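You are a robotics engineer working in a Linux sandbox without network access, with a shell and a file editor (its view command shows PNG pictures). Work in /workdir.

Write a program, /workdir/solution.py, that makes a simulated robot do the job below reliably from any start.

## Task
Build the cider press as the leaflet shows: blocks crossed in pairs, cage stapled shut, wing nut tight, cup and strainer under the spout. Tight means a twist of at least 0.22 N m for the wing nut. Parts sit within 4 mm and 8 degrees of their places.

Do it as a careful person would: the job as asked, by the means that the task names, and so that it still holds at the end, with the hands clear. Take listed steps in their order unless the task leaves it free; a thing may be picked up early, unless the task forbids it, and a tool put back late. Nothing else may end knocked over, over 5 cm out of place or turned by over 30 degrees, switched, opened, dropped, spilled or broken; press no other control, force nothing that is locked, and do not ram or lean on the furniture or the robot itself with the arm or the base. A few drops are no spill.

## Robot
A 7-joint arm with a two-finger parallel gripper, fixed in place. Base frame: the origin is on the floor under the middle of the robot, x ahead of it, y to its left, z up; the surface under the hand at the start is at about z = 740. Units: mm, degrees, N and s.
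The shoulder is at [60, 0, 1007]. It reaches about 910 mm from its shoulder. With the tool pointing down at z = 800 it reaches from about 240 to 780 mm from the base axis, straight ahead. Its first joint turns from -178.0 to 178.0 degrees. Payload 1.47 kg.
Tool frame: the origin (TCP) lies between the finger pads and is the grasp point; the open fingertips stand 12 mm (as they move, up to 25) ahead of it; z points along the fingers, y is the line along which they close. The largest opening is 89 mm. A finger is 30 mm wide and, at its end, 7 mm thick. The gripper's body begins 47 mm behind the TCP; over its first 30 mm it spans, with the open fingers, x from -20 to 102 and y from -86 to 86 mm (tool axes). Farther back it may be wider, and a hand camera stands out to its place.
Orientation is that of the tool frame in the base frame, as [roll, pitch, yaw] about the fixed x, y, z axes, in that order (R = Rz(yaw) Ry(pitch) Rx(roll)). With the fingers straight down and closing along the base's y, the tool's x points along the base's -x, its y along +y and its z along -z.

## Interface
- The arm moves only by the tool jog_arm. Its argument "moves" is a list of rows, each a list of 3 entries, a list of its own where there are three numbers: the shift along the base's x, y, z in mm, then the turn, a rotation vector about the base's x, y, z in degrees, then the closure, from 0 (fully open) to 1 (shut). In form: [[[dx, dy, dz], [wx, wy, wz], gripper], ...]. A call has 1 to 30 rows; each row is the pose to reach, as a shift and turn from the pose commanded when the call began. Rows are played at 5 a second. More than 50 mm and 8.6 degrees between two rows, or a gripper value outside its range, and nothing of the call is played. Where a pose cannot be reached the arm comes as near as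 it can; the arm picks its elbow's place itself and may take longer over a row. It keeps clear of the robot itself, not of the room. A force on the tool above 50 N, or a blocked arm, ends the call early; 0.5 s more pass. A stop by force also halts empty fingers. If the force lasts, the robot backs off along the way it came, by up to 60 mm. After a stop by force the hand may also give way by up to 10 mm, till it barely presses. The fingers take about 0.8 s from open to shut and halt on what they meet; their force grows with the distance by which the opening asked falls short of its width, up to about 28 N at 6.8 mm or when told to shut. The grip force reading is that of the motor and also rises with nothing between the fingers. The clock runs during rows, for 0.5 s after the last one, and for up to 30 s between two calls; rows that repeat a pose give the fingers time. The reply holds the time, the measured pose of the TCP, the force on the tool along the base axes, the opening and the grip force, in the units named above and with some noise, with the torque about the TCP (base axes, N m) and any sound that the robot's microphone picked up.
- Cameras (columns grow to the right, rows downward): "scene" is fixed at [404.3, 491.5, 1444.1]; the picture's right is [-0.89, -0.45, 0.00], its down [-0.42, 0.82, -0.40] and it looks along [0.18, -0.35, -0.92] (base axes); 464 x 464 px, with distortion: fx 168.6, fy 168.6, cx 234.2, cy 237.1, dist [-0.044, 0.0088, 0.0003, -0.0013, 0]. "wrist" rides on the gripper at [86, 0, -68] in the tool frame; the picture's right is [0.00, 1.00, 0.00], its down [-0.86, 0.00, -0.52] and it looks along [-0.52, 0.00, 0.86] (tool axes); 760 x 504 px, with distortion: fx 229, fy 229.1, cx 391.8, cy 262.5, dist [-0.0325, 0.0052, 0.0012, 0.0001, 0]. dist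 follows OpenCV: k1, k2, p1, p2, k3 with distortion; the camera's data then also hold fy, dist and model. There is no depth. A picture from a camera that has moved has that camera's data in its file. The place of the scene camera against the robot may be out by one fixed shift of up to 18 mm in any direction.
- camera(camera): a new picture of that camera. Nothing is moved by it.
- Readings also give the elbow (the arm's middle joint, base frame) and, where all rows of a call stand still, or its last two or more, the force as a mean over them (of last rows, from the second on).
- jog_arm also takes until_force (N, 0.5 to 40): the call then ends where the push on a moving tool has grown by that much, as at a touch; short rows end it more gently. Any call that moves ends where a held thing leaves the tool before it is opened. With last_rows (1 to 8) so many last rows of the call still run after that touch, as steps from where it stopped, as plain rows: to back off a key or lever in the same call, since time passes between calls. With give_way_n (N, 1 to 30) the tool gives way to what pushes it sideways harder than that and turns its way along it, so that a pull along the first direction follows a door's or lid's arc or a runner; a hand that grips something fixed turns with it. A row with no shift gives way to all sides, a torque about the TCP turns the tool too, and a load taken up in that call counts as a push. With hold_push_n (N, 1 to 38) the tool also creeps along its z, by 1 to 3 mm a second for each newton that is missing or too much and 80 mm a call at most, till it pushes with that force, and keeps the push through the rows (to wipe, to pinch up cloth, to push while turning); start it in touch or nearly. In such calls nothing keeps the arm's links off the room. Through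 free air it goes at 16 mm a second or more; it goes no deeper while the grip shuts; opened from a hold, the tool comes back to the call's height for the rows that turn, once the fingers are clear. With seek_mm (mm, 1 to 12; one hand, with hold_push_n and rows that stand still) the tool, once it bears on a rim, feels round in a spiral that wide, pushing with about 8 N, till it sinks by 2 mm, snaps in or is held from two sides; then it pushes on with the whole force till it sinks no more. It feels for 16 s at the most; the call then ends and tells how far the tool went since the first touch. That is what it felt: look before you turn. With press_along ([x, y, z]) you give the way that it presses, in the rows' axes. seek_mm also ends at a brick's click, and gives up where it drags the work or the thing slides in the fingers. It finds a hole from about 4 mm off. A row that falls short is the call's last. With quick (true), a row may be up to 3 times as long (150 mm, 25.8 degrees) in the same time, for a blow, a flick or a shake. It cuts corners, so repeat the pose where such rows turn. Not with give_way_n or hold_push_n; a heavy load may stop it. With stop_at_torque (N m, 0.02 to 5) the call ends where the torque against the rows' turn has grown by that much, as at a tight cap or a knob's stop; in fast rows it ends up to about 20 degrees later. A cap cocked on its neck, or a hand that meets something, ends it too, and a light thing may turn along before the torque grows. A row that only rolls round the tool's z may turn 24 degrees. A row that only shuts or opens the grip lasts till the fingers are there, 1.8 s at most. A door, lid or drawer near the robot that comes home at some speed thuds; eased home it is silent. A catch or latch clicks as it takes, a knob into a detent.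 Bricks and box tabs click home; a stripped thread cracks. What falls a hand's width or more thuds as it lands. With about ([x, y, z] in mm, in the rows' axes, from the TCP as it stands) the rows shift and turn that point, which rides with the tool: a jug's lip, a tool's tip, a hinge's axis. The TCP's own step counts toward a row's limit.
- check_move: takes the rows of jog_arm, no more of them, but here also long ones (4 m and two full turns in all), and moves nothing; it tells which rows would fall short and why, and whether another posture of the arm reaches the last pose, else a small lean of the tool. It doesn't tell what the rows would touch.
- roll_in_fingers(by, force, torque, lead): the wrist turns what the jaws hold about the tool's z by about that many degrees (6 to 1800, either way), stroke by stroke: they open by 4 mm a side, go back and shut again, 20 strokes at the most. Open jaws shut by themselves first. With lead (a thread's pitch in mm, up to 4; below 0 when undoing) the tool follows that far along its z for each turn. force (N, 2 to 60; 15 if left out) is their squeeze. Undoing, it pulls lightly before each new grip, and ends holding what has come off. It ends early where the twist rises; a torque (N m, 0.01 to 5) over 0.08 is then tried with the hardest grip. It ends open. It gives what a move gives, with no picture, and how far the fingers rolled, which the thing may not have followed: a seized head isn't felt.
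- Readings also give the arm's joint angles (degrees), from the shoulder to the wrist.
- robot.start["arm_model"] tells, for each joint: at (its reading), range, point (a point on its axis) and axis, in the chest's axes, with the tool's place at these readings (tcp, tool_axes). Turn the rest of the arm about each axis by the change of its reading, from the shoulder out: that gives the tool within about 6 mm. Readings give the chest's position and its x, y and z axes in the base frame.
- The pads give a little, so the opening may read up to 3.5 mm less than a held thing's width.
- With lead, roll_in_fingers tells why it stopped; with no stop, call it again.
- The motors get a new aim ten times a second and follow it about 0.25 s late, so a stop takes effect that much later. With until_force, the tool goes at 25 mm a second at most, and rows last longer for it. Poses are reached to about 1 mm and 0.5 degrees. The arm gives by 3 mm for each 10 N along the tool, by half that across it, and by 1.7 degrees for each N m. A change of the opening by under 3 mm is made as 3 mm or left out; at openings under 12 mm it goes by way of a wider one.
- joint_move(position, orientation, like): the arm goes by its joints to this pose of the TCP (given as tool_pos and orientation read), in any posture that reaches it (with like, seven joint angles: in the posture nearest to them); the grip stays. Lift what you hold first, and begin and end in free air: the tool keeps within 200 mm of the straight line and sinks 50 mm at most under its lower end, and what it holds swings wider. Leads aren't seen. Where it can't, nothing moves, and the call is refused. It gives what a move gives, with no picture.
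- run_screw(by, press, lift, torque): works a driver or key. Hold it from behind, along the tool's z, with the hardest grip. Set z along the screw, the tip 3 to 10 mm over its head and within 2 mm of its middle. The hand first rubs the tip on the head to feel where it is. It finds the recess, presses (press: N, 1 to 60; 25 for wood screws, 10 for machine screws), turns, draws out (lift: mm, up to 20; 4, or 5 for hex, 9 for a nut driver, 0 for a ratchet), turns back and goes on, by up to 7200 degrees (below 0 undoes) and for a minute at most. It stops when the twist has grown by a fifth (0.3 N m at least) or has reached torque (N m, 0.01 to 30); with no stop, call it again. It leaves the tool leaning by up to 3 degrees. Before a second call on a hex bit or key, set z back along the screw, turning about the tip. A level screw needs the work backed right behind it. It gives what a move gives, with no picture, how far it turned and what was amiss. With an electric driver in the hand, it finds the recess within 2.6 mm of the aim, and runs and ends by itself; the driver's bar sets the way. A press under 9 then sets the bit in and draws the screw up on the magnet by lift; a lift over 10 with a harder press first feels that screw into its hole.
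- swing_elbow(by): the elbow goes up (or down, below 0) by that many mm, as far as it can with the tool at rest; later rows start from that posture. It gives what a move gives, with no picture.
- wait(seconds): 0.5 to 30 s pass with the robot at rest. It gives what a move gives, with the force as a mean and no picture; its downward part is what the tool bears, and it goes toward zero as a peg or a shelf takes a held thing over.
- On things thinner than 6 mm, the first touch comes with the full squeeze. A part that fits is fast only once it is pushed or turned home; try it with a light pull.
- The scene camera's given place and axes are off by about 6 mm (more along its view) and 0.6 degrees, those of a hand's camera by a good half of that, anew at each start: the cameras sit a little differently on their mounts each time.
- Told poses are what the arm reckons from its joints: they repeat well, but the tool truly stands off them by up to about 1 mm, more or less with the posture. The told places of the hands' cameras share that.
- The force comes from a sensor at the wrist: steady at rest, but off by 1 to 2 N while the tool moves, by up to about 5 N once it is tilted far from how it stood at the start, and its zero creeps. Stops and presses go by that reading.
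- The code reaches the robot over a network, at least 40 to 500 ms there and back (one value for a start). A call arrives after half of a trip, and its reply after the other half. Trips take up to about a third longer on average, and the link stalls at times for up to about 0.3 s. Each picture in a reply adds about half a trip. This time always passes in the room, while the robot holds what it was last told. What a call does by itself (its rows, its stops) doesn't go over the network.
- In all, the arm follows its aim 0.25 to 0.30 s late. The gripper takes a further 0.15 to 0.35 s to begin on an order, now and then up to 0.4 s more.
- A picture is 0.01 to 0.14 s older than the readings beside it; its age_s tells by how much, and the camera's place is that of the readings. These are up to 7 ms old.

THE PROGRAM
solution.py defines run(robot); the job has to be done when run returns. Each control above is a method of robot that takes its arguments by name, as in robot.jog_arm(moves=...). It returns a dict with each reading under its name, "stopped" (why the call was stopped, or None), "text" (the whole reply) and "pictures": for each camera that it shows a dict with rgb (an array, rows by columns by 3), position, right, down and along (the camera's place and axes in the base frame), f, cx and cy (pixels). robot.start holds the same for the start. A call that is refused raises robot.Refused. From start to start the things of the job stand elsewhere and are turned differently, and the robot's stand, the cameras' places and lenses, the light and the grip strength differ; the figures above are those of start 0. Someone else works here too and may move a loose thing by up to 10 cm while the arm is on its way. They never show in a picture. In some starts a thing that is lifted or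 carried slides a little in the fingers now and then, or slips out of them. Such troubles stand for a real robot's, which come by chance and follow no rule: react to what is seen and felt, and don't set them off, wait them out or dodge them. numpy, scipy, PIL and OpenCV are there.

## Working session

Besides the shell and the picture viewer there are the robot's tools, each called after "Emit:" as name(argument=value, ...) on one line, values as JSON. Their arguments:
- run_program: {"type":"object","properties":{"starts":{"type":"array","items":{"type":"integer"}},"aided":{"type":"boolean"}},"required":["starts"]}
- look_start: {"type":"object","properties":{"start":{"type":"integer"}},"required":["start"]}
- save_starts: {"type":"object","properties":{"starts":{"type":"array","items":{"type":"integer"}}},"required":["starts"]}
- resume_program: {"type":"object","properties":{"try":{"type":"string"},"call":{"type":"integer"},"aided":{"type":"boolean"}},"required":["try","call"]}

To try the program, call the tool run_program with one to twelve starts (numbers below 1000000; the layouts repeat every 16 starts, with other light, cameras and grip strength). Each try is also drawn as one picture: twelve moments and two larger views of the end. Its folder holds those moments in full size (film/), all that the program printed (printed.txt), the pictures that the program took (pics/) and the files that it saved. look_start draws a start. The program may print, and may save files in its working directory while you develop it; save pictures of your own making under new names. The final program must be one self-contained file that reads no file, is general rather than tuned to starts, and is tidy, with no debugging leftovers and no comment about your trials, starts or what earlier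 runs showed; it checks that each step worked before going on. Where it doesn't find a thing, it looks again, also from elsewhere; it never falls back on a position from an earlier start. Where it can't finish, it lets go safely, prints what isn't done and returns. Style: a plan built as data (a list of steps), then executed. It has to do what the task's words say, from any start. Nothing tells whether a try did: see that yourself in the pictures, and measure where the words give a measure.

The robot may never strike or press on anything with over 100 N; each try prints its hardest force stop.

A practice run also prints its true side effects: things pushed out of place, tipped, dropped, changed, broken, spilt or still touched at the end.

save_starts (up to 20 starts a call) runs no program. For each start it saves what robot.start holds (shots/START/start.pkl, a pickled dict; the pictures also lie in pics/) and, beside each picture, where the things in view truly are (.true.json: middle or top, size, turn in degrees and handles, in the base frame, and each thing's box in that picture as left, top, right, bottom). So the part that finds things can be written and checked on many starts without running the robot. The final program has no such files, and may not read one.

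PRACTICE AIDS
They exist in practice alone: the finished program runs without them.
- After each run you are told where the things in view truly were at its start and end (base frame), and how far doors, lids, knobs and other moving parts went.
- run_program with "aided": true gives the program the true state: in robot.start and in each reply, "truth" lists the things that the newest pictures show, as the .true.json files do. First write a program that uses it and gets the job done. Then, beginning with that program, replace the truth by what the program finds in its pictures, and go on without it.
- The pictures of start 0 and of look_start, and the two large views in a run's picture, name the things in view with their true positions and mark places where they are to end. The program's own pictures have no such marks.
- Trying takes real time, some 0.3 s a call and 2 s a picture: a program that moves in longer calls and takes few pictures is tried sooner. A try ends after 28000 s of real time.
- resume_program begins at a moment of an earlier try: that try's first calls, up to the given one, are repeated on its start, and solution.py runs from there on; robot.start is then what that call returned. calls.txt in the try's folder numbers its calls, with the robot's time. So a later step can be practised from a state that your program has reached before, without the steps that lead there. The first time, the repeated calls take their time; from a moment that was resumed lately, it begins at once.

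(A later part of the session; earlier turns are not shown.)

View /workdir/view/a.png

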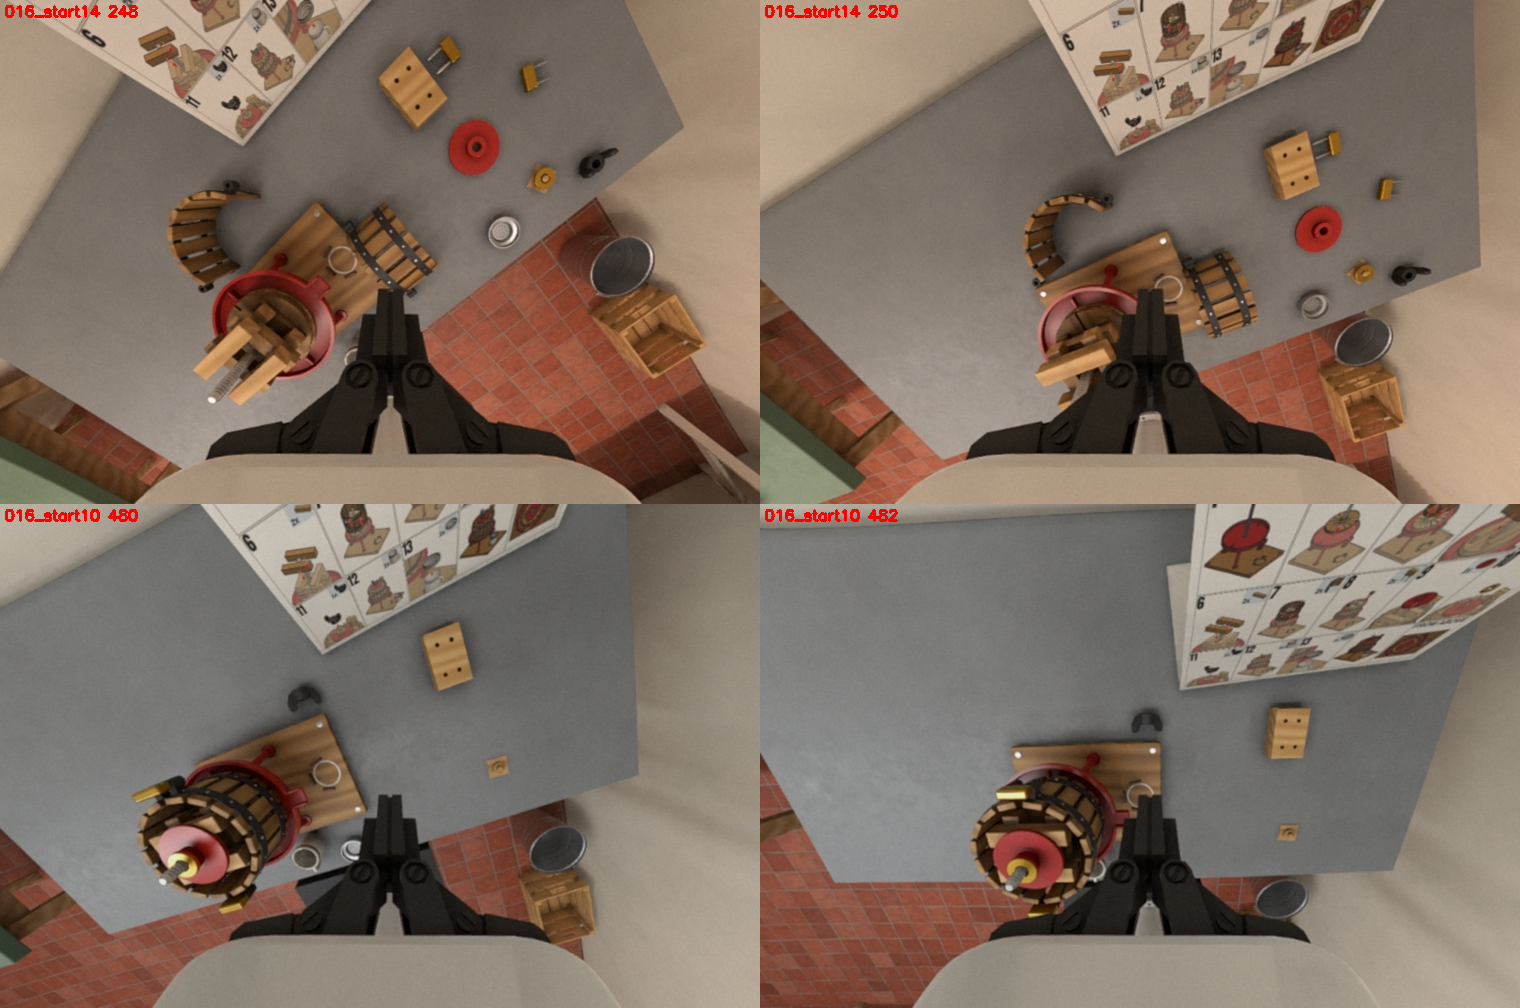

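```bash
cd /workdir && awk '/STEP staple 1/,/END/' runs/016_start25/log.txt | grep -v "until_force.*gap [0-9.]* $" | cut -c1-165 | head -120
```

```text
[316] STEP staple 1 t=573 real=1271
[320]  take staple [ 446.  -295.   740.2] 75 lean -55 -> 35 skew 0 w 35 cost 6.7 
[325]    locate staple [-0.1  0.3 -0. ] [-0.  -0.1  1.2] sup 0.74
[329]   gap 36.0 of 35
[331]    held staple [0. 0. 0.] [-0.1  0.4  0.3] 
[334]    held staple [0.2 0.  0.1] [-0.1 -0.4  0.1] 
[336]   lowered, short by [-0.2 -0.3  0.4] [0.2 0.1 0. ] offset [0.  0.8 0.3]
[339]    locate staple [-1.4  0.6  0. ] [-0.  -0.   0.3] sup 0.91
[340]   placed off [-1.2  0.9  0.2] [-0.  -0.   0.3]
[340]  take staple [ 659.  -418.   781.5] 90 lean 12 -> 12 skew 0 w 35 cost 0.8 
[345]    locate staple [0.3 0.2 0.4] [-0.  0. -0.] sup 0.91
[349]   gap 36.0 of 35
[351]    held staple [2.3 0.1 1.9] [-0.4 -0.2  0.4] 
[354]    held staple [-1.5  0.1  6.7] [-0.  10.9 -0.3] SLID
[356]    jog_arm {'until_force': 8} [618.7 -10.4 987. ] F [ 0.3  0.  -0.1] gap 36.0 stopped in row 6: the force on the tool changed by as much as was asked; the comm
[358]    held staple [-0.3 -0.1 -0.4] [-0.2 -0.4  0.2] 
[360]    jog_arm {'until_force': 8} [618.4 -11.  986.9] F [ 0.2 -0.1 -0.6] gap 36.0 stopped in row 6: the force on the tool changed by as much as was asked; the comm
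[362]    held staple [-0.2 -0.1 -0.2] [-0.  -0.1  0.1] 
[364]    jog_arm {'until_force': 8} [616.3 -10.2 983.9] F [ 0.2  0.1 -0.7] gap 36.0 stopped in row 7: the force on the tool changed by as much as was asked; the comm
[366]    held staple [-0.8 -0.1 -0.7] [ 0.1 -0.8  0.2] 
[368]    jog_arm {'until_force': 8} [621.6 -10.7 985.6] F [ 0.5  0.  -0.2] gap 36.0 stopped in row 6: the force on the tool changed by as much as was asked; the comm
[370]    held staple [-0.9 -0.  -0.9] [-0.2  0.5  0.2] 
[372]    jog_arm {'until_force': 8} [619.5 -11.9 984.8] F [ 0.6  0.1 -0.5] gap 36.0 stopped in row 6: the force on the tool changed by as much as was asked; the comm
[374]    held staple [-1.1 -0.1 -1. ] [-0.2 -0.2  0.2] 
[376]    jog_arm {'until_force': 8} [620.6  -8.8 984.6] F [ 0.4  0.2 -0.5] gap 36.0 stopped in row 6: the force on the tool changed by as much as was asked; the comm
[378]    held staple [-1.3 -0.2 -1. ] [ 0.1 -0.   0.2] 
[380]    jog_arm {'until_force': 8} [615.9 -10.4 990.9] F [ 0.6  0.4 -0.6] gap 36.0 stopped in row 5: the force on the tool changed by as much as was asked; the comm
[382]    held staple [-0.6 -0.  -0.4] [ 0.4 -0.5 -0.4] 
[384]    jog_arm {'until_force': 8} [623.3 -10.4 982.7] F [ 0.7  0.2 -0.4] gap 36.0 stopped in row 7: the force on the tool changed by as much as was asked; the comm
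[385] SETBACK in lower : the staple doesn't go into its place
[388]    held staple [-0.1 -0.  -4.2] [ -0.1 -24.1   0.2] SLID
[391]    held staple [0.2 0.1 0.3] [-0.1 -0.5  0.2] 
[395]    held staple [0.2 0.1 0.3] [-0.1 -0.6  0.2] 
[397]   lowered, short by [-0.3 -0.5 -2. ] [ 0.1  0.2 -0.3] offset [-0.2  1.  -0.4]
[400]    locate staple [-18.    3.6   0. ] [  0.    0.  -15.2] sup 0.52
[401]   placed off [-17.6   4.    0. ] [  0.    0.  -14.8]
[405]  take staple [ 385.1 -438.3  739.9] 58 lean 0 -> 0 skew 0 w 35 cost 0.0 RELAY
[410]    locate staple [0.3 0.3 0.1] [-0.  -0.   0.9] sup 0.71
[414]   gap 36.0 of 35
[416]    held staple [0.2 0.  0.3] [-0.   0.9  0.1] 
[419]    held staple [-0.1  0.4 -0.2] [-0.1 -0.3 -0.3] 
[421]   lowered, short by [-0.3 -0.1 -0.4] [-0.  -0.1 -0.1] offset [-0.3  1.2  0.3]
[424]    locate staple [0.5 0.3 0.1] [-0. -0.  2.] sup 0.79
[425]   placed off [0.8 0.4 0.1] [-0. -0.  2.]
[427]  take staple [552.3 299.2 769.4] -103 lean -10 -> 12 skew 0 w 35 cost 0.2 
[432]    locate staple [ 3.5 -3.8  0. ] [ 0.   0.  16.6] sup 0.60
[432] SETBACK in take : the staple isn't where it was seen
[435]  take staple [559.7 295.8 769.5] -87 lean -10 -> 12 skew 0 w 35 cost 0.2 
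[440]    locate staple [-1.8 -1.4  0.2] [ 0.1 -0.1  1. ] sup 0.47
[444] SETBACK in grasp : the grip on the staple failed
[449]    update ('staple', array([558. , 294.4]), array([548.2, 294.4]), np.True_, True)
[449]  take staple [450.8 445.8 740.1] 60 lean -55 -> 35 skew 0 w 35 cost 4.2 
[454]    locate staple [ 0.4 -0.5  0.1] [-0.  -0.   0.6] sup 0.82
[458]   gap 36.0 of 35
[460]    held staple [-0.2  0.1  0.1] [-0.1 -0.3  0.1] 
[463]    held staple [-0.2  0.1  0.1] [-0.2 -0.6  0.1] 
[465]    jog_arm {'until_force': 8} [ 631.9 -420.5  815.3] F [-0.3  0.3  1.5] gap 36.0 stopped in row 6: the force on the tool changed by as much as was asked; the c
[467]    held staple [-0.2  0.1  0. ] [-0.3 -0.5  0.3] 
[469]   lowered, short by [ 0.  -0.5 -0.6] [ 0.  -0.4 -0.2] offset [0.3 0.8 0.4]
[472]    locate staple [-0.  -0.2  0.1] [ 0.  -0.  -0.2] sup 0.90
[473]   placed off [-1.9  0.6 -0.1] [ 0.  -0.   0.1]
[473]  take staple [ 660.2 -417.6  781.5] 90 lean 12 -> 12 skew 0 w 35 cost 0.8 
[478]    locate staple [-0.6  0.1  0.5] [-0.  0.  1.] sup 0.85
[481]    jog_arm  [ 645.  -418.6  839.3] F [0.  0.7 0.3] gap 0.0 stopped in row 4: the held thing left the tool; the commanded pose is now the measured one
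[481] SETBACK in grasp : it slipped out of the fingers
[490]  survey
[506] SETBACK in find_again : the staple isn't to be found
[514]  survey
[530] SETBACK in find_again : the staple isn't to be found
[534]  take staple [549.1 295.6 740. ] -89 lean 0 -> 0 skew 0 w 35 cost 0.0 RELAY
[539]    locate staple [-0.4 -0.7 -0.1] [-0.  -0.  -0.5] sup 0.71
[543]   gap 36.0 of 35
[545]    held staple [-0.1  0.1 -0.1] [-0.3  0.1  1. ] 
[548]    held staple [-0.2  0.3 -0.1] [0.5 0.3 0.1] 
[550]   lowered, short by [ 0.8 -0.1 -0.4] [-0.1 -0.2 -0.3] offset [-0.2  0.7  0.2]
[553]    locate staple [-0.3  0.2 -0. ] [ 0.  -0.  -0.3] sup 0.92
[554]   placed off [-1.2  0.3 -0. ] [ 0. -0. -0.]
[556]  take staple [558.7 288.8 740. ] -60 lean -55 -> 35 skew 0 w 35 cost 3.7 
[561]    locate staple [0.8 0.5 0.2] [-0.  0.  0.] sup 0.87
[565]   gap 36.0 of 35
[567]    held staple [0.3 0.1 0.4] [-0.1  0.1  0.1] 
[569]    jog_arm {'until_force': 10} [ 633.1 -421.1  835.8] F [-0.1  0.7  1.3] gap 36.0 stopped in row 15: the force on the tool changed by as much as was asked; the
[569] SETBACK in put : the arm was held up on its way down
[572]    held staple [1.9 0.3 2.1] [0.1 0.5 0. ] 
[575]    held staple [1.8 0.2 2.5] [0.1 4.1 0. ] SLID
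[577]   lowered, short by [-0.5  0.9 -1.9] [-0.1 -0.1  0.1] offset [ 0.1  0.9 -0.2]
[580]    locate staple [-0.1  0.6  0. ] [-0.   0.  -0.9] sup 0.90
[581]   placed off [ 0.4 -0.3  0. ] [-0.  0. -1.]
[583]  take staple [560.3 288.2 740. ] -61 lean -55 -> 35 skew 0 w 35 cost 3.7 
[588]    locate staple [ 0.5 -0.1 -0.1] [0.  0.  0.3] sup 0.70
[592]   gap 36.0 of 35
[594]    held staple [-0.5  0.  -0.3] [-0.1 -0.1  0.1] 
[597]    held staple [-0.4  0.1 -0.4] [-0.1  0.  -0. ] 
[599]    jog_arm {'until_force': 8} [ 635.2 -420.   831.1] F [ 0.   0.9 -0.1] gap 36.0 stopped in row 3: the force on the tool changed by as much as was asked; the c
[600]    held staple [-1.2  0.  -1.7] [-0.7  5.1  0.6] SLID
[600] SETBACK in lower : the staple has slid too far in the fingers
[603]    held staple [-0.2  0.2 -0. ] [-0.  -0.5  0.1] 
[606]    held staple [-0.  -0.1  0. ] [-0.  -0.4  0. ] 
[608]   lowered, short by [-0.7  0.5 -2.1] [-0.1  0.3  0.3] offset [ 0.4  0.9 -0.3]
[611]    locate staple [-0.5  0.2  0. ] [-0.   0.  -0.3] sup 0.84
[612]   placed off [ 0.3 -0.3  0. ] [-0.   0.  -0.6]
[614]  take staple [560.2 288.2 740. ] -61 lean -55 -> 35 skew 0 w 35 cost 3.7 
[619]    locate staple [0.3 0.2 0.3] [-0.   0.  -0.2] sup 0.88
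[623]   gap 36.0 of 35
[625]    held staple [ 0. -0.  0.] [ 0.2 -0.  -0.1] 
[628]    held staple [ 0.2 -0.   0.1] [ 0.2 -0.4 -0.2] 
[630]    jog_arm {'until_force': 8} [ 635.5 -420.4  832.8] F [-0.2  1.   1.1] gap 36.0 stopped in row 3: the force on the tool changed by as much as was asked; the c
[631]    held staple [-0.1  0.1 -0.1] [-0.4 -0.2  0.3] 
[633]    jog_arm {'until_force': 8} [ 633.7 -420.8  832.7] F [0.4 0.4 1.5] gap 36.0 stopped in row 3: the force on the tool changed by as much as was asked; the comm
[634]    held staple [-0.2  0.1 -0.2] [-0.5 -0.4  0.4] 
[636]    jog_arm {'until_force': 8} [ 634.6 -418.2  832.8] F [-0.2  1.   2.1] gap 36.0 stopped in row 3: the force on the tool changed by as much as was asked; the c
[637]    held staple [-0.4  0.1 -0.7] [-0.1 -0.1  0.2] 
[639]    jog_arm {'until_force': 8} [ 634.3 -419.4  832.5] F [-0.4  1.1  1.6] gap 36.0 stopped in row 3: the force on the tool changed by as much as was asked; the c
[640]    held staple [-0.4  0.2 -0.5] [-0.2  0.   0.3] 
[642]    jog_arm {'until_force': 8} [ 633.8 -419.   832.5] F [0.1 1.5 1.4] gap 36.0 stopped in row 3: the force on the tool changed by as much as was asked; the comm
[643]    held staple [-0.4  0.2 -0.4] [-0.2  0.   0.2] 
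[645]    jog_arm {'until_force': 8} [ 634.2 -420.   832.6] F [0.  1.3 2.1] gap 36.0 stopped in row 3: the force on the tool changed by as much as was asked; the comm
[646]    held staple [-0.4  0.1 -0.5] [-0.3 -0.1  0.3] 
[648]    jog_arm {'until_force': 8} [ 637.1 -418.6  832.8] F [0.5 1.2 1.7] gap 36.0 stopped in row 3: the force on the tool changed by as much as was asked; the comm
[649]    held staple [-0.3  0.1 -0.5] [-0.3  0.5  0.4] 
```

```bash
cd /workdir && awk '/STEP cage half 2/,/STEP staple 2/' runs/016_start21/log.txt | grep -v "until_force.*gap [0-9.]* $" | grep -v "held cage half\|held staple" | cut -c1-135 | head -90
```

```text
[256] STEP cage half 2 t=468 real=1027
[258]  take cage half [ 649.  -270.6  740.2] 155 lean 24 -> 24 skew 0 w 11.4 cost 3.5 RELAY
[263]    locate cage half [-0.8 -0.  -0.3] [-0.1  0.   0.1] sup 0.70
[267]   gap 10.8 of 11.4
[274]    jog_arm {'until_force': 8} [536.9 107.3 850.3] F [-0.2  0.2 -1.8] gap 10.0 stopped in row 10: the force on the tool changed by
[278]    jog_arm {'until_force': 8} [537.6 106.3 850.3] F [-0.3 -0.2  0. ] gap 10.0 stopped in row 10: the force on the tool changed by
[282]    jog_arm {'until_force': 8} [537.5 104.2 850. ] F [-0.9  0.1  0.4] gap 10.0 stopped in row 10: the force on the tool changed by
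[286]    jog_arm {'until_force': 8} [537.4 109.5 850.2] F [-0.7  0.1  0. ] gap 10.0 stopped in row 10: the force on the tool changed by
[290]    jog_arm {'until_force': 8} [539.9 107.1 850.1] F [-1.1  0.1  0.4] gap 10.0 stopped in row 10: the force on the tool changed by
[294]    jog_arm {'until_force': 8} [535.8 105.6 850.3] F [-0.7 -0.2  0.4] gap 10.0 stopped in row 10: the force on the tool changed by
[298]    jog_arm {'until_force': 8} [538.1 103.1 850. ] F [-0.8  0.1  0.4] gap 10.0 stopped in row 10: the force on the tool changed by
[302]    jog_arm {'until_force': 8} [536.5 111.8 849.8] F [-0.3 -0.1  0.1] gap 10.0 stopped in row 10: the force on the tool changed by
[303] SETBACK in lower : the cage half doesn't go into its place
[305] REFUSED joint_move it found no way there; nothing moved
[321]    jog_arm {'until_force': 8} [663.8  72.9 850.2] F [-0.5  0.   0.7] gap 10.0 stopped in row 10: the force on the tool changed by
[325]    jog_arm {'until_force': 8} [662.8  69.8 850.4] F [-1.   0.   0.4] gap 10.0 stopped in row 10: the force on the tool changed by
[329]    jog_arm {'until_force': 8} [662.1  71.3 850.6] F [-0.3  0.2  0.7] gap 10.0 stopped in row 10: the force on the tool changed by
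[337]    jog_arm {'until_force': 8} [665.7  74.7 851. ] F [-0.6 -0.1  0.4] gap 10.0 stopped in row 10: the force on the tool changed by
[341]    jog_arm {'until_force': 8} [663.1  66.5 851.3] F [-0.5 -0.1  0.6] gap 10.0 stopped in row 10: the force on the tool changed by
[342] SETBACK in lower : the cage half doesn't go into its place
[350]    jog_arm {'until_force': 8} [608.9  73.6 852.3] F [-0.5  0.2 -0.7] gap 10.0 stopped in row 10: the force on the tool changed by
[354]    jog_arm {'until_force': 8} [607.7  74.6 851.4] F [-0.2  0.1  0.6] gap 10.0 stopped in row 10: the force on the tool changed by
[358]    jog_arm {'until_force': 8} [607.9  77.  851.2] F [-0.4 -0.1  0.4] gap 10.0 stopped in row 10: the force on the tool changed by
[362]    jog_arm {'until_force': 8} [609.1  72.5 850.9] F [-0.7  0.   0.9] gap 10.0 stopped in row 10: the force on the tool changed by
[366]    jog_arm {'until_force': 8} [605.2  74.7 850.7] F [-0.3 -0.4  0.7] gap 10.0 stopped in row 10: the force on the tool changed by
[370]    jog_arm {'until_force': 8} [610.2  75.1 850.4] F [-0.6  0.1  0.7] gap 10.0 stopped in row 10: the force on the tool changed by
[374]    jog_arm {'until_force': 8} [606.7  79.4 851. ] F [-0.4  0.1 -0.9] gap 10.0 stopped in row 10: the force on the tool changed by
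[378]    jog_arm {'until_force': 8} [608.3  70.8 850.6] F [-0.7 -0.4  0.8] gap 10.0 stopped in row 10: the force on the tool changed by
[379] SETBACK in lower : the cage half doesn't go into its place
[387]    jog_arm {'until_force': 8} [538.6  62.3 850.3] F [-1.  -0.5  0.5] gap 10.5 stopped in row 10: the force on the tool changed by
[391]    jog_arm {'until_force': 8} [539.2  63.2 850.2] F [-0.7 -0.5  0.8] gap 10.5 stopped in row 10: the force on the tool changed by
[395]    jog_arm {'until_force': 8} [538.5  65.1 850.3] F [-0.7 -0.6  0.6] gap 10.5 stopped in row 10: the force on the tool changed by
[399]    jog_arm {'until_force': 8} [537.8  61.1 850.6] F [-0.4 -0.1  0.8] gap 0.0 stopped in row 8: the held thing left the tool; the 
[399] SETBACK in lower : it slipped out of the fingers
[402]    update ('cage half', array([538.6,  60.9]), array([448.4,  47.2]), False, True)
[402]  take cage half [448.4  47.2 740.1] 28 lean -12 -> -12 skew 0 w 11.4 cost 3.1 
[407]    locate cage half [-0.4 -1.2 -0.2] [-0.1  0.   0.1] sup 0.66
[411]   gap 10.5 of 11.4
[418]   lowered, short by [-0.4 -0.  -0.9] [-0.1 -0.2  0. ] offset [ 0.7 -0.4  0.5]
[421]    locate cage half [-0.8 -0.2  0.1] [0.  0.1 0.4] sup 0.69
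[421]    locate cage half [-1.4 -0.5 -0.7] [-0.3  0.6  0.5] sup 0.70
[422]   placed off [-0.6 -0.1  0.2] [0.  0.1 0.3]
[422] STEP staple 1 t=768 real=1760
[426]  take staple [ 325.3 -454.6  740. ] -2 lean -45 -> 45 skew 0 w 35 cost 5.8 
[431]    locate staple [ 1.2 -0.4  0.1] [-0.   0.   0.6] sup 0.78
[435]   gap 36.0 of 35
[442]   lowered, short by [-0.3 -0.1 -0.6] [ 0.1 -0.  -0.2] offset [ 0.9 -0.4  0.5]
[445]    locate staple [ 0.6 -1.1 -0.4] [ 0.   0.  -0.4] sup 1.00
[446]   placed off [ 0.8 -0.9 -0.4] [ 0.   0.  -0.3]
[446]  take staple [ 564.4 -621.5  780.5] 90 lean -36 -> -36 skew 0 w 35 cost 4.3 
[451]    locate staple [-0.4  1.3  0.1] [-0.  -0.  -0.9] sup 0.97
[455]   gap 36.0 of 35
[474]    jog_arm {'until_force': 8} [ 549.7 -209.9  989.5] F [-0.2  0.   0.1] gap 36.0 stopped in row 5: the force on the tool changed 
[478]    jog_arm {'until_force': 8} [ 547.8 -210.9  989.4] F [-1.   0.1 -0.5] gap 36.0 stopped in row 5: the force on the tool changed 
[482]    jog_arm {'until_force': 8} [ 547.9 -207.2  989.4] F [ 0.1 -0.2  0. ] gap 36.0 stopped in row 5: the force on the tool changed 
[486]    jog_arm {'until_force': 8} [ 544.1 -209.9  992.6] F [-0.9  0.1  0.4] gap 36.0 stopped in row 4: the force on the tool changed 
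[490]    jog_arm {'until_force': 8} [ 552.1 -209.3  992.7] F [-0.8 -0.2  0.4] gap 36.0 stopped in row 4: the force on the tool changed 
[491] SETBACK in lower : the staple doesn't go into its place
[503]   lowered, short by [-1.2  0.3 -2.1] [-0.  -0.1  0.2] offset [0.8 0.  0.5]
[506]    locate staple [18.  -0.3 -0. ] [0.  0.  6.6] sup 0.52
[507]   placed off [19.1 -0.5 -0. ] [0.  0.  6.3]
[507]  take staple [522.3  77.6 764.5] 96 lean 35 -> 0 skew 0 w 35 cost 0.5 
[512]    locate staple [-2.4 -2.9  0.3] [-0.  -0.  -0.3] sup 0.25
[512] SETBACK in take : the staple isn't where it was seen
[515]    update ('staple', array([522.3,  77.6]), array([505.5,  80.3]), np.False_, True)
[515] SETBACK in install : there is no safe grip on the staple
[519]  take staple [ 487.2 -673.   740. ] -24 lean -36 -> -36 skew 20 w 35 cost 6.0 RELAY
[524]    locate staple [-0.4 -1.3 -0.1] [ 0.  -0.  -0.7] sup 0.82
[528] SETBACK in grasp : the grip on the staple failed
[533]  take staple [ 486.1 -673.8  739.8] -25 lean -50 -> -50 skew 0 w 35 cost 9.8 RELAY
[538]    locate staple [ 1.1 -0.9  0.1] [ 0.  -0.   0.5] sup 0.76
[542]   gap 36.0 of 35
[549]   lowered, short by [-0.6 -0.3 -0.4] [-0.1  0.2 -0. ] offset [ 1.  -0.1  0.4]
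[552]    locate staple [-0.6 -0.1 -0. ] [-0. -0.  0.] sup 0.83
[553]   placed off [ 0.1  0.2 -0. ] [-0.  -0.   0.1]
[555]  take staple [516.8 249.1 740. ] 30 lean -50 -> 40 skew 0 w 35 cost 4.3 
[560]    locate staple [-1.  -0.1 -0. ] [-0.   0.   0.2] sup 0.76
[564]   gap 36.0 of 35
[571]   lowered, short by [-0.1 -0.1 -0.5] [ 0.1 -0.1  0.3] offset [ 0.8 -0.5  0.5]
[574]    locate staple [-0.8  0.5 -0.4] [-0.   0.  -0.1] sup 0.70
[574]    locate staple [-0.4  0.5 -1.8] [-0.1  0.4 -0. ] sup 1.00
[575]   placed off [-0.5  0.5 -1.3] [-0.2  0.5 -0.3]
[575]  take staple [ 563.2 -620.1  779.8] 90 lean -36 -> -36 skew 0 w 35 cost 4.4 
[580]    locate staple [-1.3  1.3  0.2] [-0.  -0.1  0.1] sup 0.61
[584]   gap 36.0 of 35
[591]   lowered, short by [ 0.2  0.3 -0.8] [-0.1 -0.  -0.2] offset [ 0.7 -0.3  0.6]
[594]    locate staple [0.5 1.  0. ] [-0.  -0.  -0.6] sup 0.64
[594]    locate staple [0.7 1.  0.6] [-0.7  0.3 -0.6] sup 0.76
[595]   placed off [-0.1  0.1 -0. ] [-0.  -0.  -0.3]
[595] STEP staple 2 t=1082 real=2344
```

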